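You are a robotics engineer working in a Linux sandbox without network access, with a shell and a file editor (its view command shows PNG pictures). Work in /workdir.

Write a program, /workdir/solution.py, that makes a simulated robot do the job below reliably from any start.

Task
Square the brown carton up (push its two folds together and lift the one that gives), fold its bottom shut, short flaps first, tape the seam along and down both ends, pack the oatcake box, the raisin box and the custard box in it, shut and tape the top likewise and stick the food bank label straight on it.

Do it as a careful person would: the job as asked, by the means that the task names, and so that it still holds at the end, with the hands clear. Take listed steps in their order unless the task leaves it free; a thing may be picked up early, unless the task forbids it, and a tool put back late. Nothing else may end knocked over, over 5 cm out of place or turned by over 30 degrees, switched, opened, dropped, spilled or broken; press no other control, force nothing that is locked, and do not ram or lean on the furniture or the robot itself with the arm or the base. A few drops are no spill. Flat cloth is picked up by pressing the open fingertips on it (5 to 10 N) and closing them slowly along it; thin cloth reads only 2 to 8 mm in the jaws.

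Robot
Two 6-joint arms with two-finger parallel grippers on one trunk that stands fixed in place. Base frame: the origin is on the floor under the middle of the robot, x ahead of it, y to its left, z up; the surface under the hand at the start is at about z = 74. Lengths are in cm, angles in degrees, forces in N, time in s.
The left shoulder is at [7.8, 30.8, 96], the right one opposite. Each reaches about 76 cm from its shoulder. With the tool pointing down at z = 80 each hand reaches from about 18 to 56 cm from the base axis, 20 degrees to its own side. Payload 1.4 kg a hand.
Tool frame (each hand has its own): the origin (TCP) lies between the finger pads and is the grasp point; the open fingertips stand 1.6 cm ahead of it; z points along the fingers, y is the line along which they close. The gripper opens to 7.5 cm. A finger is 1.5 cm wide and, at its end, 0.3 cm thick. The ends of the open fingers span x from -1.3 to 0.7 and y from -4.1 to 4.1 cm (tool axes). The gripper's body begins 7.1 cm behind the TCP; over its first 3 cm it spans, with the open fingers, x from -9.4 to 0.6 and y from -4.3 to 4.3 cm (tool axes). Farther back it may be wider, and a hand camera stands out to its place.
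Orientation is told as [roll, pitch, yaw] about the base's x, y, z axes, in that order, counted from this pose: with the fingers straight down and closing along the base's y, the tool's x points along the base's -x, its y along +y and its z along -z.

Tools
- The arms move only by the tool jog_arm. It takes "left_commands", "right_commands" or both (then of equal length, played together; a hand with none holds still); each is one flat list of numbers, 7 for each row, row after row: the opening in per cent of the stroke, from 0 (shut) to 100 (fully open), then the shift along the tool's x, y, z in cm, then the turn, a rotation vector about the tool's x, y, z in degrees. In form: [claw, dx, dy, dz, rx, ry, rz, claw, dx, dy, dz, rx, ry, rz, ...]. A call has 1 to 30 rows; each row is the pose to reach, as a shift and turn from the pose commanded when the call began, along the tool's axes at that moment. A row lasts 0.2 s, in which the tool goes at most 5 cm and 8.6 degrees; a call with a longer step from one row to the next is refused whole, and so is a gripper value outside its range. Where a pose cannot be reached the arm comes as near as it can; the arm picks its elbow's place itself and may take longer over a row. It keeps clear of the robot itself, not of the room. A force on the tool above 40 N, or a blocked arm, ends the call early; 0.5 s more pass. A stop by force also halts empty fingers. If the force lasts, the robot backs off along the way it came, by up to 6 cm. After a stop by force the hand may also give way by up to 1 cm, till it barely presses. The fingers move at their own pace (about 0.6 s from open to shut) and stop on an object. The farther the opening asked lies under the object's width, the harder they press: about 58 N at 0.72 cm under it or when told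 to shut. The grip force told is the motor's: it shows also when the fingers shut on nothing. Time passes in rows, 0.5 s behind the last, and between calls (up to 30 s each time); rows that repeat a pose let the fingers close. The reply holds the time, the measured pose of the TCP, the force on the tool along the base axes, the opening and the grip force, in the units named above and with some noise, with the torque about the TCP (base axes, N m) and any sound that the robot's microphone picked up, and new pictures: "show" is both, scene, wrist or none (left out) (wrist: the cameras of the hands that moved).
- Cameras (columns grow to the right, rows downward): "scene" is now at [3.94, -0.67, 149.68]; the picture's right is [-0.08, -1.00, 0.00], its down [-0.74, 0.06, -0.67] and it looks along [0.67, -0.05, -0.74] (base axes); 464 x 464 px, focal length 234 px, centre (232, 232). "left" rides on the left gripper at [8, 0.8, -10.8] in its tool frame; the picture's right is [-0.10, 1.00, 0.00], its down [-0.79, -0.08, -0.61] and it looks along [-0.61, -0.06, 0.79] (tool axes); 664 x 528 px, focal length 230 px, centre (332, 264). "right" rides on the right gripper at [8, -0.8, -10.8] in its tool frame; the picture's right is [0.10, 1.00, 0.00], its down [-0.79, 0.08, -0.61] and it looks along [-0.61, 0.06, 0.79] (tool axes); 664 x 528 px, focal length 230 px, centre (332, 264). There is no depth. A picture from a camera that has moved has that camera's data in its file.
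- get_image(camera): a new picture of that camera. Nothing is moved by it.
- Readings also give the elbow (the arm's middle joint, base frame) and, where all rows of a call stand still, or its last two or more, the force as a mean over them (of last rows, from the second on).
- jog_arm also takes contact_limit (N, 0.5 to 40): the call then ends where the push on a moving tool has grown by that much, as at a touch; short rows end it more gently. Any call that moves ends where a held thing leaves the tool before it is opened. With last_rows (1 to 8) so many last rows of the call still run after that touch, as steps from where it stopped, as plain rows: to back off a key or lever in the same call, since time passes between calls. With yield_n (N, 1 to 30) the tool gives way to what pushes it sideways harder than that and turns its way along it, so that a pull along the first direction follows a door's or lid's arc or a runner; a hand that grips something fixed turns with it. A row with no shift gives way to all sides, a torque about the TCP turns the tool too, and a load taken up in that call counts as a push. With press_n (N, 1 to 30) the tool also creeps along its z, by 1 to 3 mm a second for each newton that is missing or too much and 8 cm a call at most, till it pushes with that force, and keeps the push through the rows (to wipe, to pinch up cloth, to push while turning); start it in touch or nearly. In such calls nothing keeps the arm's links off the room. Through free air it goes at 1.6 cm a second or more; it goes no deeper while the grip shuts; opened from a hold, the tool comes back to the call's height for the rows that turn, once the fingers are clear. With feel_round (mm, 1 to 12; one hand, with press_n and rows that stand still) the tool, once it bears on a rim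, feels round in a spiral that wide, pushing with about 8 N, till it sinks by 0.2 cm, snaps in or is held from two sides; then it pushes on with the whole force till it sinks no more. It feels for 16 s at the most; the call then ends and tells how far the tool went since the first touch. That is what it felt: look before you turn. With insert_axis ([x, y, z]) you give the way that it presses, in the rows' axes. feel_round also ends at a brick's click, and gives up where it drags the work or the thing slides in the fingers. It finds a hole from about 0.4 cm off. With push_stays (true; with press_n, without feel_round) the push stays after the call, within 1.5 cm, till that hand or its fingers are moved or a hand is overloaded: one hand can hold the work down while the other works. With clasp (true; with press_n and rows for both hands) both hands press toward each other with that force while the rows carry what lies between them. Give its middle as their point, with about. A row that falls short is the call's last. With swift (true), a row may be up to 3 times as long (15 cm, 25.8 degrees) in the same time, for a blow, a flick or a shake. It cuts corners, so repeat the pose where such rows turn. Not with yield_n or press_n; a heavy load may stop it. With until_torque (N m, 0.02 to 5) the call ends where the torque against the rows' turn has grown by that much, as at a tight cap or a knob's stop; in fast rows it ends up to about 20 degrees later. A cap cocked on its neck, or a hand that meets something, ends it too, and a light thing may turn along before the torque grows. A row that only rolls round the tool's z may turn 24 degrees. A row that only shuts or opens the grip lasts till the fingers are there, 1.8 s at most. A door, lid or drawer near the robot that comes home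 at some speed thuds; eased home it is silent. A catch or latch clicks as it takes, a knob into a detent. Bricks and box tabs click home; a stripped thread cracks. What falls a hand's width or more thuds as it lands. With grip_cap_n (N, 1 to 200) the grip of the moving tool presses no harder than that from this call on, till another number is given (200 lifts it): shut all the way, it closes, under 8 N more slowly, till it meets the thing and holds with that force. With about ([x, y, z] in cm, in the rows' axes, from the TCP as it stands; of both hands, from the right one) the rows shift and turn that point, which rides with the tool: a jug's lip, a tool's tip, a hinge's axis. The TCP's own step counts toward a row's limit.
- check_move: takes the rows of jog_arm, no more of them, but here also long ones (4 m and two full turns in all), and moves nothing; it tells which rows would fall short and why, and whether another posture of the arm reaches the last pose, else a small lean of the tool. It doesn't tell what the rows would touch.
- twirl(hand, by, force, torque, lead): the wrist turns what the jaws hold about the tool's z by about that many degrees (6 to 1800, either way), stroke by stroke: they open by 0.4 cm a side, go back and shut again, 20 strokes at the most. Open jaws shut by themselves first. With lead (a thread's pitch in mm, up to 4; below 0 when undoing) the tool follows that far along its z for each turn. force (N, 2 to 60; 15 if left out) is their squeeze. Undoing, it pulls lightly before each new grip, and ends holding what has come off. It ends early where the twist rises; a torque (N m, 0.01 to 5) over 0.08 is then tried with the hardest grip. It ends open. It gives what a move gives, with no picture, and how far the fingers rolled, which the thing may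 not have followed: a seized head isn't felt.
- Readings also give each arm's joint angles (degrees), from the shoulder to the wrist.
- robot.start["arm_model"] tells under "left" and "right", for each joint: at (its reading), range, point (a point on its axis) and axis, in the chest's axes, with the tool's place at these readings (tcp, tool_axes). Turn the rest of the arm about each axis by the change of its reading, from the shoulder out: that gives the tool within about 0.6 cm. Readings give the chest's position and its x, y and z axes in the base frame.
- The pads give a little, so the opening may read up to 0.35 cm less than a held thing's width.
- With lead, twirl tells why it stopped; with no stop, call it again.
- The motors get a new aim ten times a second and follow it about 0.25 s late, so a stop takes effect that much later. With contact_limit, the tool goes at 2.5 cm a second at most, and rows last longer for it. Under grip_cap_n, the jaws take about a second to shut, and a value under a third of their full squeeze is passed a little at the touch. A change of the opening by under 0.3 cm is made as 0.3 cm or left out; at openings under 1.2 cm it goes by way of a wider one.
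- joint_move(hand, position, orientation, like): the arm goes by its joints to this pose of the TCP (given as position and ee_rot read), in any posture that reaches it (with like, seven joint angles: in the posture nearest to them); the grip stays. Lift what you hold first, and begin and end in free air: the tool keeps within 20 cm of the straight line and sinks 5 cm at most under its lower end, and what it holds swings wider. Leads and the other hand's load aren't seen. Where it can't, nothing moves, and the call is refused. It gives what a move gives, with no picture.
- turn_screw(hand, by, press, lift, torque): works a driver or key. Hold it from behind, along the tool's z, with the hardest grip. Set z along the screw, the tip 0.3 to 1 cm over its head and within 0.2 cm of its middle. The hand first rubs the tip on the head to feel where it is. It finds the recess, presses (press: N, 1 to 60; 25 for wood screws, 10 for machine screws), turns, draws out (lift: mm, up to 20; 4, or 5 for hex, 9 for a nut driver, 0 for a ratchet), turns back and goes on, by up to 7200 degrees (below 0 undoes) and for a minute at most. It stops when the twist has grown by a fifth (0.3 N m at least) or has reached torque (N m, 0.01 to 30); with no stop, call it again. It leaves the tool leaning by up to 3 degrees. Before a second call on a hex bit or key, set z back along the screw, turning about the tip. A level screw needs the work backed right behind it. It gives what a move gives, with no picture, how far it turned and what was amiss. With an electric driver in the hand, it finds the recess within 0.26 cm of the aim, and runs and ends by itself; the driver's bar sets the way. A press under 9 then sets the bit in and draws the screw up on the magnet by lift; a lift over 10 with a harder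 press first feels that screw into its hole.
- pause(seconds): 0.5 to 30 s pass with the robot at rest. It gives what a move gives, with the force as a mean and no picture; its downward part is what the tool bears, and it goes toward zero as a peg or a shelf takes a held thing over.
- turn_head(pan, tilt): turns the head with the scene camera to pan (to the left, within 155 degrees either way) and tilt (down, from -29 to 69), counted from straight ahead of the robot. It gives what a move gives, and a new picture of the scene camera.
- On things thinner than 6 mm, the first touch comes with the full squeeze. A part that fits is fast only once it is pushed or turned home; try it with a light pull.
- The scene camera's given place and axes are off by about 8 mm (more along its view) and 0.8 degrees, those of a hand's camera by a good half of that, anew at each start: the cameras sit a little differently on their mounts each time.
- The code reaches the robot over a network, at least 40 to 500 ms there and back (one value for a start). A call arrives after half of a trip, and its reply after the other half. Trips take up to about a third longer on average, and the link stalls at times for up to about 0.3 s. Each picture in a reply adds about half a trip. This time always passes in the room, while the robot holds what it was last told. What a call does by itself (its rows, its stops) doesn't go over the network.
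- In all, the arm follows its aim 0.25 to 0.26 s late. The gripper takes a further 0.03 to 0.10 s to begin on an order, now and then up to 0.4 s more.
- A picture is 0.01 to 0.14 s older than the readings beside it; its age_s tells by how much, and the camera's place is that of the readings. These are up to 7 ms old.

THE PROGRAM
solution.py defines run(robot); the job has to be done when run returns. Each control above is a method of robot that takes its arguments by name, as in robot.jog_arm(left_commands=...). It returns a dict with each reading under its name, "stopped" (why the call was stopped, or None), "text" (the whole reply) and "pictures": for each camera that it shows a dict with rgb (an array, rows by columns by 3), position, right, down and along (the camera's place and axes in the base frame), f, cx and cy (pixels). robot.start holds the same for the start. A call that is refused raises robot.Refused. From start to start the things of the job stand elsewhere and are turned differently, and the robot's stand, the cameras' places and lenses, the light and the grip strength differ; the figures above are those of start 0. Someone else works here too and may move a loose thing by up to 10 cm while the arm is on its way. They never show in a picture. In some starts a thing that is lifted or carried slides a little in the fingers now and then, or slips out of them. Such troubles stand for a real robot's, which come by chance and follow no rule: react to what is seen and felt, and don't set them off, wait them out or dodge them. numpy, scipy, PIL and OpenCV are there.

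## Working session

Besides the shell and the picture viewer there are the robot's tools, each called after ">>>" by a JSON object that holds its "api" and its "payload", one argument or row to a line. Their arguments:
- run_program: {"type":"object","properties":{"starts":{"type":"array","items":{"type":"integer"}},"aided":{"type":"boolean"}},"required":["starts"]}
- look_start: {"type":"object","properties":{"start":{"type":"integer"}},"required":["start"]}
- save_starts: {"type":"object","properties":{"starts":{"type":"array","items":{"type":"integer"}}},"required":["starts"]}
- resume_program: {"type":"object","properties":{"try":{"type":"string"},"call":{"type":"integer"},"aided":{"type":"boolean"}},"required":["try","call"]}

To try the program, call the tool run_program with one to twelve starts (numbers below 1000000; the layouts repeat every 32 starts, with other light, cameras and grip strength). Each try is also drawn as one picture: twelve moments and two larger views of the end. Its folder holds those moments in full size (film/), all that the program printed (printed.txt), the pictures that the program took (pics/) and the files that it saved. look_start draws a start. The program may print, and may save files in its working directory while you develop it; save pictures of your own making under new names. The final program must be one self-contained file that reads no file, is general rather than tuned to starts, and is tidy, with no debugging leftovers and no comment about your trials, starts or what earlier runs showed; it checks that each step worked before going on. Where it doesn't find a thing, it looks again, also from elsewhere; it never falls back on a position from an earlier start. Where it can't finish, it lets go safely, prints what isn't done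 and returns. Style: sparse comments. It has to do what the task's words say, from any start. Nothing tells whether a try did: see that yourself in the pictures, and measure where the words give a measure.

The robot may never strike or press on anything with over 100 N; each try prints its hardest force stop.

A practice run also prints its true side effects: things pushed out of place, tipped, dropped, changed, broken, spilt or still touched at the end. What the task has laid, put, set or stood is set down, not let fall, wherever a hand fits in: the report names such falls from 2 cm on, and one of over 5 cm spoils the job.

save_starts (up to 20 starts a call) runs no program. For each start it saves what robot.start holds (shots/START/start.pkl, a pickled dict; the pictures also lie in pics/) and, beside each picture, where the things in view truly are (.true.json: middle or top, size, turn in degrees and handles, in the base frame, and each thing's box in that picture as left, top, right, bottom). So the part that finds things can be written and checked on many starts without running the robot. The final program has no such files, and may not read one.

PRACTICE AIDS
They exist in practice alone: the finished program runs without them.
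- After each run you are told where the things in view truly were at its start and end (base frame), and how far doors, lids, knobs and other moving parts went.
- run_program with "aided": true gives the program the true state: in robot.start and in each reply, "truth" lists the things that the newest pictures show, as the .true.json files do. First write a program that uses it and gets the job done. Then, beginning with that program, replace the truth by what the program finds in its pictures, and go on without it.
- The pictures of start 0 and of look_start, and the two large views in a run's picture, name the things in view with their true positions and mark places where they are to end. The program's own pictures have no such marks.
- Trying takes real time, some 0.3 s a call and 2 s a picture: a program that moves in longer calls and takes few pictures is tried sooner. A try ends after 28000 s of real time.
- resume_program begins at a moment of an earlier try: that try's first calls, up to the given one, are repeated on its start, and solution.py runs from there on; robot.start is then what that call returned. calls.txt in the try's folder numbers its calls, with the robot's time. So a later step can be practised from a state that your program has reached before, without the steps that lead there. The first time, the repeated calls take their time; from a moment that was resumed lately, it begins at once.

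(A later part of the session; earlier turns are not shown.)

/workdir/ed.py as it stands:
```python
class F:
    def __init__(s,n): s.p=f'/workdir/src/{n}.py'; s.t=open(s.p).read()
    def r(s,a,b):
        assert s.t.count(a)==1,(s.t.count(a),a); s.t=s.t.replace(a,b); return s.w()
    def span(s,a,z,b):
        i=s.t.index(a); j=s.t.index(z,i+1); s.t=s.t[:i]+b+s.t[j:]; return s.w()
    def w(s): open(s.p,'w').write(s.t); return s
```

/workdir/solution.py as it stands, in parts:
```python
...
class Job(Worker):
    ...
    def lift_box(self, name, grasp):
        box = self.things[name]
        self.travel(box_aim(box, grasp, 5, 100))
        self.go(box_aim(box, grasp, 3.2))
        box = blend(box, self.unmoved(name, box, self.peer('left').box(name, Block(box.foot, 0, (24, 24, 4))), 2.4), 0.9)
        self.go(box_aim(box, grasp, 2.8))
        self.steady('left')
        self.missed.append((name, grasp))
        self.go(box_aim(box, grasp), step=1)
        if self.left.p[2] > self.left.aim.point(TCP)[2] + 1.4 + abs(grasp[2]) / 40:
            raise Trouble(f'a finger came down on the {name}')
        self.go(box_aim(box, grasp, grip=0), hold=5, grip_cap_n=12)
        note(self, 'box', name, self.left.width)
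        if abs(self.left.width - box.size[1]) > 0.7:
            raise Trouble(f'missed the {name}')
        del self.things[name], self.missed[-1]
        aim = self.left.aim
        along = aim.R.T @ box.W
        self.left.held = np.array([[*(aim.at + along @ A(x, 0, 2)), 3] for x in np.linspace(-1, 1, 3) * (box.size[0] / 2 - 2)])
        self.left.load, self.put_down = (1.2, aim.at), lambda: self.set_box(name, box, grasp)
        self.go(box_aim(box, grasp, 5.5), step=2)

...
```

```bash
cd /workdir && for f in runs/1[45]*_start*/full.txt; do s=$(grep -E "^\[pack t.*cus" $f | head -5 | awk '{printf "%s %s %s %s | ", $3,$5,$6,$7}'); [ -n "$s" ] && echo "$(dirname $f | cut -d/ -f2): $s"; done | cut -c1-200; grep -E "^\[box|unmoved.*custard" runs/155_start67/full.txt | cut -c1-150
```

```text
142_start12: cus[37.8, 92.0] y173 t3 | cus[37.7, 87.7] y173 t1 | cus[37.6, 82.9] y173 t3 | cus[37.8, 80.9] y173 t2 | cus[37.8, 80.8] y173 t3 | 
142_start16: cus[41.9, 92.9] y-175 t14 | cus[41.8, 88.6] y-176 t8 | cus[41.5, 83.5] y-176 t5 | cus[41.7, 81.2] y-175 t4 | cus[41.8, 80.8] y-175 t0 | 
142_start19: cus[37.5, 91.6] y1 t4 | cus[37.3, 87.6] y1 t2 | cus[37.3, 83.1] y1 t2 | cus[37.3, 80.9] y1 t1 | cus[37.4, 80.8] y1 t3 | 
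142_start24: cus[38.7, 92.2] y-175 t6 | cus[38.7, 87.9] y-175 t2 | cus[38.6, 83.2] y-175 t1 | cus[38.7, 80.8] y-175 t0 | cus[38.8, 80.8] y-175 t3 | 
142_start27: cus[38.6, 91.7] y-179 t5 | cus[38.7, 87.9] y-179 t0 | cus[38.7, 83.2] y-179 t1 | cus[38.6, 80.8] y-179 t0 | cus[38.6, 80.8] y-179 t0 | 
142_start28: cus[37.9, 91.9] y178 t3 | cus[37.9, 88.1] y178 t1 | cus[37.9, 83.5] y178 t1 | cus[37.9, 81.0] y178 t1 | cus[38.0, 81.0] y178 t1 | 
142_start3: cus[36.8, 91.1] y6 t6 | cus[36.8, 87.1] y6 t6 | cus[36.8, 82.8] y6 t5 | cus[36.8, 80.9] y6 t3 | cus[36.7, 80.9] y7 t3 | 
142_start5: cus[37.7, 91.1] y177 t3 | cus[37.7, 87.4] y177 t3 | cus[37.6, 83.0] y177 t3 | cus[37.6, 81.0] y177 t2 | cus[37.5, 81.0] y177 t2 | 
142_start6: cus[39.3, 92.3] y4 t2 | cus[39.0, 88.1] y4 t4 | cus[39.1, 83.9] y4 t4 | cus[39.0, 81.0] y4 t4 | cus[39.2, 80.8] y4 t3 | 
144_start18: cus[36.4, 91.1] y0 t8 | cus[36.4, 87.3] y0 t5 | cus[36.4, 82.8] y0 t5 | cus[36.4, 80.9] y1 t2 | cus[36.4, 80.9] y0 t1 | 
144_start23: cus[40.4, 91.8] y5 t4 | cus[40.3, 87.7] y5 t2 | cus[40.2, 83.1] y5 t6 | cus[40.2, 80.9] y5 t4 | cus[40.2, 80.8] y5 t4 | 
144_start24: cus[37.4, 91.6] y-175 t4 | cus[37.6, 88.0] y-175 t1 | cus[37.6, 83.4] y-175 t1 | cus[37.6, 80.8] y-175 t1 | cus[37.7, 80.8] y-175 t4 | 
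144_start31: cus[41.7, 91.8] y174 t5 | cus[41.4, 87.7] y174 t3 | cus[41.3, 83.3] y174 t5 | cus[41.4, 80.9] y174 t4 | cus[41.5, 80.8] y174 t3 | 
144_start33: cus[41.4, 92.3] y-177 t6 | cus[41.3, 88.0] y-178 t2 | cus[41.5, 83.7] y-177 t3 | cus[41.4, 80.9] y-177 t3 | cus[41.5, 80.8] y-177 t4 | 
144_start39: cus[41.0, 92.1] y-2 t6 | cus[40.9, 88.3] y-2 t4 | cus[40.8, 83.3] y-2 t6 | cus[40.9, 80.9] y-2 t5 | cus[40.9, 80.8] y-2 t4 | 
144_start43: cus[37.2, 92.2] y3 t6 | cus[37.3, 88.0] y3 t4 | cus[37.3, 83.4] y3 t4 | cus[37.4, 80.8] y4 t0 | cus[37.4, 80.8] y3 t0 | 
144_start47: cus[40.6, 92.2] y-174 t11 | cus[40.5, 87.8] y-175 t4 | cus[40.3, 83.3] y-175 t2 | cus[40.4, 80.9] y-175 t1 | cus[40.5, 80.9] y-175 t2 | 
144_start5: cus[38.4, 91.9] y178 t3 | cus[38.4, 87.9] y178 t1 | cus[38.4, 83.5] y178 t1 | cus[38.4, 81.0] y178 t1 | cus[38.5, 81.0] y178 t2 | 
144_start54: cus[37.8, 91.6] y2 t6 | cus[37.7, 87.6] y2 t1 | cus[37.7, 82.8] y2 t1 | cus[37.7, 80.8] y3 t2 | cus[37.7, 80.8] y3 t3 | 
144_start61: cus[36.9, 91.1] y178 t30 | cus[36.9, 86.6] y179 t37 | cus[37.0, 83.3] y179 t36 | cus[37.4, 81.2] y-180 t8 | cus[37.0, 80.8] y-180 t0 | 
147_start64: cus[40.6, 92.1] y-178 t13 | cus[40.5, 88.0] y-178 t9 | cus[40.5, 83.6] y-178 t7 | cus[40.4, 80.8] y-178 t1 | cus[40.4, 80.8] y-178 t0 | 
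147_start66: cus[37.9, 91.0] y172 t6 | cus[37.8, 87.2] y172 t11 | cus[37.6, 81.9] y172 t12 | cus[37.6, 81.0] y172 t5 | cus[37.4, 80.9] y172 t1 | 
147_start68: cus[38.8, 91.1] y-3 t7 | cus[38.6, 87.8] y-3 t4 | cus[38.7, 82.8] y-3 t4 | cus[38.6, 81.0] y-3 t4 | cus[38.8, 80.8] y-3 t4 | 
147_start72: cus[37.5, 91.6] y-1 t2 | cus[37.5, 87.8] y-1 t1 | cus[37.6, 83.3] y-1 t1 | cus[37.6, 80.9] y-1 t1 | cus[37.7, 80.9] y-1 t2 | 
147_start73: cus[37.3, 91.8] y-4 t3 | cus[37.1, 87.5] y-4 t1 | cus[37.2, 83.2] y-4 t1 | cus[37.2, 80.9] y-4 t1 | cus[37.3, 80.9] y-4 t2 | 
147_start74: cus[37.6, 91.4] y0 t4 | cus[37.6, 87.5] y0 t2 | cus[37.7, 83.2] y0 t2 | cus[37.7, 81.0] y0 t1 | cus[37.7, 80.9] y0 t2 | 
147_start77: cus[38.3, 91.5] y-179 t5 | cus[38.3, 87.6] y-179 t1 | cus[38.1, 82.8] y-179 t1 | cus[38.2, 80.8] y-180 t0 | cus[38.2, 80.8] y-180 t0 | 
147_start78: cus[36.4, 91.6] y179 t15 | cus[36.5, 86.8] y-180 t16 | cus[36.6, 82.6] y-180 t16 | cus[36.9, 81.2] y-180 t6 | cus[36.2, 81.0] y-180 t2 | 
147_start84: cus[38.3, 91.9] y-9 t3 | cus[38.3, 87.9] y-9 t3 | cus[38.3, 83.3] y-9 t3 | cus[38.3, 81.0] y-9 t2 | cus[38.5, 80.8] y-9 t3 | 
147_start90: cus[41.0, 92.1] y-177 t7 | cus[40.8, 87.7] y-177 t3 | cus[40.8, 83.2] y-177 t1 | cus[40.8, 80.9] y-177 t2 | cus[40.9, 80.8] y-177 t4 | 
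147_start94: cus[40.2, 91.2] y-177 t8 | cus[40.1, 87.3] y-177 t3 | cus[39.7, 82.3] y-177 t4 | cus[40.0, 80.8] y-177 t1 | cus[40.0, 80.8] y-177 t0 | 
154_start113: cus[36.1, 91.8] y-172 t2 | cus[36.1, 87.6] y-172 t3 | cus[36.1, 83.3] y-172 t3 | cus[36.2, 80.9] y-172 t2 | cus[36.3, 80.8] y-172 t4 | 
154_start65: cus[42.1, 91.6] y-175 t5 | cus[41.9, 87.3] y-175 t1 | cus[41.8, 82.9] y-175 t2 | cus[42.0, 80.9] y-175 t4 | cus[42.0, 80.8] y-175 t3 | 
154_start67: cus[35.8, 91.2] y2 t36 | cus[35.1, 86.3] y0 t62 | cus[35.2, 84.6] y1 t61 | cus[35.3, 84.6] y2 t61 | cus[36.6, 90.9] y5 t16 | 
154_start70: cus[38.7, 91.8] y4 t3 | cus[38.9, 88.0] y4 t4 | cus[38.6, 82.9] y4 t5 | cus[38.8, 81.0] y4 t4 | cus[38.9, 80.8] y4 t4 | 
154_start71: cus[41.4, 92.0] y-3 t7 | cus[41.4, 87.9] y-4 t4 | cus[41.4, 83.4] y-4 t2 | cus[41.3, 80.9] y-4 t2 | cus[41.4, 80.8] y-4 t4 | 
154_start75: cus[36.9, 91.4] y5 t3 | cus[36.9, 87.4] y5 t1 | cus[36.8, 83.0] y5 t1 | cus[36.8, 80.8] y5 t1 | cus[36.8, 80.8] y5 t0 | 
154_start76: cus[37.4, 91.4] y176 t5 | cus[37.4, 87.8] y176 t2 | cus[37.3, 83.0] y176 t2 | cus[37.4, 80.9] y177 t1 | cus[37.4, 80.8] y177 t3 | 
154_start79: cus[40.5, 91.7] y-175 t10 | cus[40.5, 87.7] y-176 t4 | cus[40.4, 83.0] y-176 t1 | cus[40.4, 80.8] y-175 t0 | cus[40.4, 80.8] y-175 t0 | 
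154_start80: cus[42.4, 91.6] y-174 t11 | cus[42.2, 87.5] y-174 t7 | cus[42.2, 82.9] y-175 t2 | cus[42.3, 80.8] y-175 t0 | cus[42.4, 80.8] y-175 t3 | 
154_start83: cus[38.5, 91.5] y-1 t5 | cus[38.4, 87.9] y-2 t2 | cus[38.3, 83.0] y-1 t2 | cus[38.2, 80.9] y-1 t1 | cus[38.3, 80.8] y-1 t0 | 
154_start85: cus[41.7, 92.5] y7 t12 | cus[41.7, 87.9] y7 t6 | cus[41.7, 83.6] y7 t4 | cus[41.7, 81.0] y7 t3 | cus[41.8, 80.8] y7 t3 | 
154_start90: cus[40.8, 91.6] y-176 t6 | cus[40.6, 87.2] y-176 t2 | cus[40.8, 83.0] y-176 t3 | cus[40.6, 80.8] y-176 t1 | cus[40.6, 80.8] y-176 t0 | 
155_start67: cus[37.5, 91.0] y4 t18 | cus[37.2, 86.8] y6 t20 | cus[36.6, 83.2] y5 t33 | cus[36.7, 83.2] y5 t34 | cus[37.3, 90.4] y5 t20 | 
[box t846] cus[31.9, 34.0, 76.1] y-87 t0 5.55 Le[-0.1 -0. -0.2] bbf=89
[box t892] cus[31.7, 34.5, 76.1] y-86 t0 5.59 Le[-0.1 0. -0.2] bbf=89
```

```bash
cd /workdir && python3 mk.py until=clear loud=box >/dev/null && sed -i 's/hold=5, grip_cap_n=12/hold=5, grip_cap_n=30/' solution.py && grep -c "grip_cap_n=30" solution.py
```

```text
1
```

>>> {"api": "run_program", "payload": {
  "starts": [67],
  "aided": true
}}

```text
start 67: the program ran to its end; ended at 75 s after 51 calls; force stops 0; side effects: none; picture: runs/156_start67/film.png
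truly, at the start (base frame, cm): brown carton middle [47.0, -7.5, 74.2], turned -90.0 degrees; oatcake box middle [34.4, 17.0, 76.0], turned 64.0 degrees; brown carton inside top [42.5, -7.5, 81.8], turned -90.0 degrees; raisin box middle [47.7, 17.2, 75.8], turned 84.0 degrees; custard box middle [58.7, 15.9, 76.1], turned -134.0 degrees; food bank label middle [69.0, 5.0, 81.5], turned -90.0 degrees; brown carton back bottom flap middle [38.1, -22.5, 75.1], turned to 0.0 degrees (shut 90.0, open 0.0); brown carton front bottom flap middle [38.1, -7.5, 74.2], turned to 0.0 degrees (shut 90.0, open 0.0); brown carton back wall middle [47.0, -22.5, 75.1], turned to 178.0 degrees (shut 90.0, open 0.0); brown carton left bottom flap middle [38.5, -4.0, 74.8], turned to 0.0 degrees (shut 90.0, open 0.0); brown carton left wall middle [47.0, -4.0, 74.8], turned to 2.0 degrees (shut 90.0, open 0.0); brown carton back top flap middle [55.9, -22.5, 75.1], turned to 0.0 degrees (shut 90.0, open 0.0); brown carton front top flap middle [55.9, -7.5, 74.2], turned to 0.0 degrees (shut 90.0, open 0.0); brown carton left top flap middle [55.5, -4.0, 74.8], turned to 0.0 degrees (shut 90.0, open 0.0); red tape gun middle [53.4, -44.6, 76.9], turned 10.0 degrees
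truly, at the end (base frame, cm): brown carton middle [47.0, -7.5, 74.2], turned -90.0 degrees; custard box middle [32.2, 35.3, 76.1], turned -88.0 degrees; food bank label middle [69.0, 5.0, 81.5], turned -90.0 degrees; brown carton right bottom flap middle [38.5, -26.0, 74.4], turned to -0.0 degrees (shut 90.0, open 0.0); brown carton back bottom flap middle [38.1, -22.5, 75.1], turned to 0.0 degrees (shut 90.0, open 0.0)
truly, parts that move: brown carton back bottom flap turns from 90 (shut) to 0 (open) degrees: 0 at the start, 0 to 0 on the way, 0 at the end; brown carton front bottom flap turns from 90 (shut) to 0 (open) degrees: 0 at the start, 0 to 0 on the way, 0 at the end; brown carton back wall turns from 90 (shut) to 0 (open) degrees: 178 at the start, 178 to 178 on the way, 178 at the end; brown carton left bottom flap turns from 90 (shut) to 0 (open) degrees: 0 at the start, 0 to 0 on the way, 0 at the end; brown carton left wall turns from 90 (shut) to 0 (open) degrees: 2 at the start, 2 to 2 on the way, 2 at the end; brown carton back top flap turns from 90 (shut) to 0 (open) degrees: 0 at the start, 0 to 0 on the way, 0 at the end; brown carton front top flap turns from 90 (shut) to 0 (open) degrees: 0 at the start, 0 to 0 on the way, 0 at the end; brown carton left top flap turns from 90 (shut) to 0 (open) degrees: 0 at the start, 0 to 0 on the way, 0 at the end
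[box t14] rai[47.4, 17.2, 75.8] y86 t0 5.32 Le[0.1 0.1 0.1] lw=2
[box t34] oat[34.2, 17.2, 76.0] y64 t0 5.55 Le[0.1 0.1 -0.1] lw=2
[box t59] cus[58.7, 15.9, 76.1] y-134 t0 5.43 Le[0.2 -0.4 0.5] lw=2
END clear 71.4
```

```bash
cd /workdir && python3 - <<'E'
from ed import F
p=F('poses')
p.r("way = (-2, 20), (-2, 15), (-2.3, 11), (-3.1, 6.5), (-3.1, 3.7)", "way = (-1.8, 20), (-1.8, 15), (-2.2, 11), (-3, 6.5), (-3, 3.7)")
p.r("'custard box': (-2.2, 0)", "'custard box': (-1.8, 0)")
F('job').r("hold=5, grip_cap_n=12", "hold=5, grip_cap_n=16")
E
python3 mk.py 154_start67@pack2 until=pack3 loud=pack tries=2
```

```text
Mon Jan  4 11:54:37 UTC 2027
resume 154_start67 call ['455', '828.5', 's', 'jog_arm'] 828.5
undefined: set()
```

>>> {"api": "resume_program", "payload": {
  "try": "154_start67",
  "call": 455,
  "aided": true
}}

```text
start 67: the program ran to its end; ended at 870 s after 28 calls; force stops 0; side effects: none; picture: runs/157_start67/film.png
truly, at the start (base frame, cm): brown carton middle [47.0, -7.5, 74.2], turned -90.0 degrees; oatcake box middle [34.4, 17.0, 76.0], turned 64.0 degrees; brown carton inside top [42.5, -7.5, 81.8], turned -90.0 degrees; raisin box middle [47.7, 17.2, 75.8], turned 84.0 degrees; custard box middle [58.7, 15.9, 76.1], turned -134.0 degrees; food bank label middle [69.0, 5.0, 81.5], turned -90.0 degrees; brown carton back bottom flap middle [38.1, -22.5, 75.1], turned to 0.0 degrees (shut 90.0, open 0.0); brown carton front bottom flap middle [38.1, -7.5, 74.2], turned to 0.0 degrees (shut 90.0, open 0.0); brown carton back wall middle [47.0, -22.5, 75.1], turned to 178.0 degrees (shut 90.0, open 0.0); brown carton left bottom flap middle [38.5, -4.0, 74.8], turned to 0.0 degrees (shut 90.0, open 0.0);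 brown carton left wall middle [47.0, -4.0, 74.8], turned to 2.0 degrees (shut 90.0, open 0.0); brown carton back top flap middle [55.9, -22.5, 75.1], turned to 0.0 degrees (shut 90.0, open 0.0); brown carton front top flap middle [55.9, -7.5, 74.2], turned to 0.0 degrees (shut 90.0, open 0.0); brown carton left top flap middle [55.5, -4.0, 74.8], turned to 0.0 degrees (shut 90.0, open 0.0); red tape gun middle [53.4, -44.6, 76.9], turned 10.0 degrees
truly, at the end (base frame, cm): brown carton middle [30.5, -2.1, 79.2], turned 94.0 degrees; oatcake box middle [34.5, -4.7, 76.7], turned -86.0 degrees; brown carton inside top [38.2, -1.5, 74.9], turned 94.0 degrees; raisin box middle [41.8, -3.1, 76.6], turned -79.0 degrees; custard box middle [36.8, -5.4, 80.9], turned 6.0 degrees; food bank label middle [69.0, 5.0, 81.5], turned -90.0 degrees; brown carton front top flap middle [30.5, -2.1, 88.1], turned to 1.4 degrees (shut 90.0, open 0.0); brown carton left top flap middle [38.9, -12.5, 87.8], turned to 0.7 degrees (shut 90.0, open 0.0); brown carton back top flap middle [45.6, -0.7, 88.3], turned to 0.7 degrees (shut 90.0, open 0.0); brown carton right top flap middle [37.2, 9.8, 87.8], turned to -1.5 degrees (shut 90.0, open 0.0); brown carton left wall middle [39.0, -12.6, 79.3], turned to 88.9 degrees (shut 90.0, open 0.0); brown carton back wall middle [45.8, -0.7, 79.4], turned to 91.1 degrees (shut 90.0, open 0.0); brown carton left bottom flap middle [38.7, -8.8, 74.7], turned to 89.9 degrees (shut 90.0, open 0.0); brown carton right wall middle [37.3, 9.7, 79.3], turned to 88.9 degrees (shut 90.0, open 0.0); brown carton back bottom flap middle [42.1, -1.0, 74.3], turned to 89.2 degrees (shut 90.0, open 0.0); brown carton right bottom flap middle [37.7,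 5.9, 74.7], turned to 90.6 degrees (shut 90.0, open 0.0)
truly, parts that move: brown carton back bottom flap turns from 90 (shut) to 0 (open) degrees: 0 at the start, 0 to 89.2 on the way, 89.2 at the end; brown carton front bottom flap turns from 90 (shut) to 0 (open) degrees: 0 at the start, 0 to 90.2 on the way, 90.2 at the end; brown carton back wall turns from 90 (shut) to 0 (open) degrees: 178 at the start, 91.1 to 178 on the way, 91.1 at the end; brown carton left bottom flap turns from 90 (shut) to 0 (open) degrees: 0 at the start, 0 to 89.9 on the way, 89.9 at the end; brown carton left wall turns from 90 (shut) to 0 (open) degrees: 2 at the start, 2 to 88.9 on the way, 88.9 at the end; brown carton back top flap turns from 90 (shut) to 0 (open) degrees: 0 at the start, 0 to 0.7 on the way, 0.7 at the end; brown carton front top flap turns from 90 (shut) to 0 (open) degrees: 0 at the start, 0 to 1.4 on the way, 1.4 at the end; brown carton left top flap turns from 90 (shut) to 0 (open) degrees: 0 at the start, 0 to 0.7 on the way, 0.7 at the end
[pack t857] cus[37.9, -5.4, 91.4] y6 t12 Le[-0.1 0.1 -0.3] lw=89
[pack t858] cus[37.5, -5.2, 87.2] y6 t7 Le[-0.1 0.2 -0. ] lw=89
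[pack t860] cus[36.7, -5.2, 82.4] y6 t7 Le[-0.1 0.1 -0.3] lw=89
[pack t861] cus[36.8, -5.4, 81.0] y7 t4 Le[-0. -0.1 0.7] lw=89
[pack t866] cus[36.8, -5.4, 80.9] y6 t3 Le[0.  0.1 -0.5] lw=89
END pack3 866.4
```

```bash
cd /workdir && cat src/kin.py && cat fin.py
```

```text
"""Squares up, tapes, packs and labels a carton with two arms."""
import re
from contextlib import suppress
from itertools import combinations, permutations, product, zip_longest

import cv2
import numpy as np
from scipy.optimize import least_squares
from scipy.spatial.transform import Rotation as Rot

X, Y, Z = np.eye(3)
DOWN = np.diag([-1.0, 1.0, -1.0])


def A(*v):
    return np.array(v, float)


def norm(v):
    return float(np.linalg.norm(v))


def unit(v):
    return np.asarray(v, float) / norm(v)


def sin(a):
    return np.sin(np.radians(a))


def cos(a):
    return np.cos(np.radians(a))


def wrap(a, period=360):
    return (a + period / 2) % period - period / 2


def heading(v):
    return float(np.degrees(np.arctan2(v[1], v[0])))


def rotv(v):
    return cv2.Rodrigues(np.radians(np.asarray(v, float)))[0]


def logr(R):
    return Rot.from_matrix(R).as_rotvec(degrees=True)


def rpy(r, p, y):
    return rotv(Z * y) @ rotv(Y * p) @ rotv(X * r) @ DOWN


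def to_rpy(R):
    return Rot.from_matrix(R @ DOWN).as_euler('xyz', degrees=True)


def frame(z, x):
    z = unit(z)
    x = unit(x - z * np.dot(x, z))
    return np.column_stack([x, np.cross(z, x), z])


def lean(way, tilt, roll=0):
    """Fingers tilted from straight down toward a heading, then rolled."""
    return rotv(Z * way) @ rotv(-Y * tilt) @ rotv(Z * roll) @ DOWN


# ---------------------------------------------------------------- arm model

SIDE = {'left': 1, 'right': -1}
UPPER, FORE, BEND, WRIST, HAND, CRANK = 26.4, 25.22, 13.76, 7.4, 16.55, 4.45
LIMITS = np.array([[-148, 173], [-88, 118], [28, 175], [-88, 88], [2, 178], [-118, 118]], float)
STIFFNESS = A(80, 80, 80, 10, 10, 10)
FRICTION = A(0.33, 0.52, 0.55, 0.6, 0.52, 0.35)


def ik(hand, p, R):
    """Joint angles for a TCP pose, and their least distance from a limit."""
    s, z = SIDE[hand], R[:, 2]
    w = p - CRANK * R[:, 0] - HAND * z - A(6, 30 * s, 96)
    az = np.arctan2(w[1], w[0])
    e, n = A(np.cos(az), np.sin(az), 0), A(-np.sin(az), np.cos(az), 0)
    side = np.arcsin(np.clip(z @ n, -1, 1))
    pitch = (np.arctan2(z @ e, z[2]) + 0.5) % (2 * np.pi) - 0.5
    r = np.hypot(w[0], w[1]) - 2 - WRIST * np.sin(pitch)
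    v = w[2] - WRIST * np.cos(pitch)
    elbow = np.arccos(np.clip((r * r + v * v - UPPER ** 2 - FORE ** 2) / (2 * UPPER * FORE), -1, 1))
    shoulder = np.arctan2(r, v) - np.arctan2(FORE * np.sin(elbow), UPPER + FORE * np.cos(elbow))
    x0 = np.cos(pitch) * e - np.sin(pitch) * Z
    roll = np.arctan2(R[:, 0] @ np.cross(z, x0), R[:, 0] @ x0)
    q = np.degrees([-s * az, shoulder, elbow, pitch - shoulder - elbow, s * side, -s * roll])
    q += [0, 0, BEND, -BEND, 90, 0]
    return q, min(*(q - LIMITS[:, 0]), *(LIMITS[:, 1] - q), 3 * (UPPER + FORE - 0.4 - np.hypot(r, v)))


def chain(hand, q):
    """TCP pose, and a point and the axis of each joint."""
    s = SIDE[hand]
    e, n = A(cos(q[0]), -s * sin(q[0]), 0), A(s * sin(q[0]), cos(q[0]), 0)
    pitch, side, roll = q[1] + q[2] + q[3], s * (q[4] - 90), -s * q[5]
    p0 = A(6, 30 * s, 96)
    p1 = p0 + 2 * e
    p2 = p1 + UPPER * (sin(q[1]) * e + cos(q[1]) * Z)
    p3 = p2 + FORE * (sin(q[1] + q[2] - BEND) * e + cos(q[1] + q[2] - BEND) * Z)
    d = sin(pitch) * e + cos(pitch) * Z
    p4 = p3 + WRIST * d
    z, x0 = cos(side) * d + sin(side) * n, cos(pitch) * e - sin(pitch) * Z
    x = cos(roll) * x0 + sin(roll) * np.cross(z, x0)
    R = np.column_stack([x, np.cross(z, x), z])
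    return p4 + CRANK * x + HAND * z, R, np.array([p0, p1, p2, p3, p4, p4]), np.array([-s * Z, n, n, n, -s * x0, -s * z])


def fk(hand, q):
    return chain(hand, q)[:2]


def give(hand, q, point, force):
    """Degrees by which the joints must be aimed further to exert a force at a point."""
    points, axes = chain(hand, q)[2:]
    return np.degrees(np.cross(axes, point - points) @ force / 100 / STIFFNESS)



# ---------------------------------------------------------------- arm shape

PLATE = A(16, 87)
FINGER = np.array([[-0.3, 0.1, 1.0, 0.6], [-0.6, 0.3, -0.6, 0.9], [-0.6, 0.6, -2.6, 1.2], [-2.6, 0.6, -2.6, 1.1],
                   [-1, 1, -5, 1.7], [-4.2, 1, -5, 1.7]])
PALM = np.array([[x, y, -7.4, 1.6] for x in (-0.9, -4.4, -7.9) for y in (-2.8, 0, 2.8)]
                + [[-4.4, 0, -11.5, 3], [-4.4, 0, -16.5, 3.2], [1.5, 0, -12.2, 0.9], [5, 0, -12, 0.9], [8.5, 0, -11.6, 1.9]])


def balls(hand, q, width=0):
    """The hand and forearm as spheres (x, y, z, radius); the fingers come first."""
    p, R, joints, axes = chain(hand, q)
    finger = FINGER + [0, width / 2, 0, 0]
    tool = np.vstack([finger, finger * [1, -1, 1, 1], PALM])
    arm = [[*(joints[4] + SIDE[hand] * axes[4] * 6.5), 3.8], [*joints[3], 3.8]]
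    arm += [[*(joints[2] + (joints[3] - joints[2]) * t), 3.5] for t in (0, 0.3, 0.55, 0.8)]
    return np.vstack([np.column_stack([p + tool[:, :3] @ R.T, tool[:, 3]]), arm])


def off_plate(s):
    d = s[:, [0, 2]] - PLATE
    return (np.linalg.norm(np.maximum(d, 0), axis=1) + np.minimum(d.max(1), 0) - s[:, 3]).min()


def apart(a, b):
    return (np.linalg.norm(a[:, None, :3] - b[None, :, :3], axis=2) - a[:, None, 3] - b[None, :, 3]).min()


class Block:
    """An upright cuboid: the middle of its underside, its turn and its size."""

    def __init__(self, foot, yaw, size):
        self.foot, self.yaw, self.size, self.W = A(*foot), yaw, A(*size), rotv(Z * yaw)

    def at(self, x=0, y=0, z=0):
        return self.foot + self.W @ A(x, y, z)

    def corners(self):
        return np.array([self.at(*(self.size * (x, y, z))) for z in (0, 1)
                         for x, y in ((0.5, 0.5), (0.5, -0.5), (-0.5, -0.5), (-0.5, 0.5))])

    def rim(self):
        """Points round the lower edge, as spheres of no size."""
        c = self.corners()[:4] + Z
        points = np.vstack([np.linspace(a, b, int(norm(b - a) / 2) + 2) for a, b in zip(c, np.roll(c, 1, 0))])
        return np.column_stack([points, np.zeros(len(points))])

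    def gap(self, s):
        d = np.abs((s[:, :3] - self.at(z=self.size[2] / 2)) @ self.W) - self.size / 2
        return (np.linalg.norm(np.maximum(d, 0), axis=1) + np.minimum(d.max(1), 0) - s[:, 3]).min()
import re,os,subprocess,sys
os.chdir('/workdir')
s=''.join(open(f'src/{f}.py').read() for f in ['kin','bot','poses','eyes','job','final'])
s=re.sub(r'^ *note\(.*\n','',s,flags=re.M)
out=sys.argv[1] if sys.argv[1:] else 'solution.py'
open(out,'w').write(s); subprocess.run(['python3','-m','py_compile',out]); print(len(s.split('\n')),'lines; note' , s.count('note('))
```

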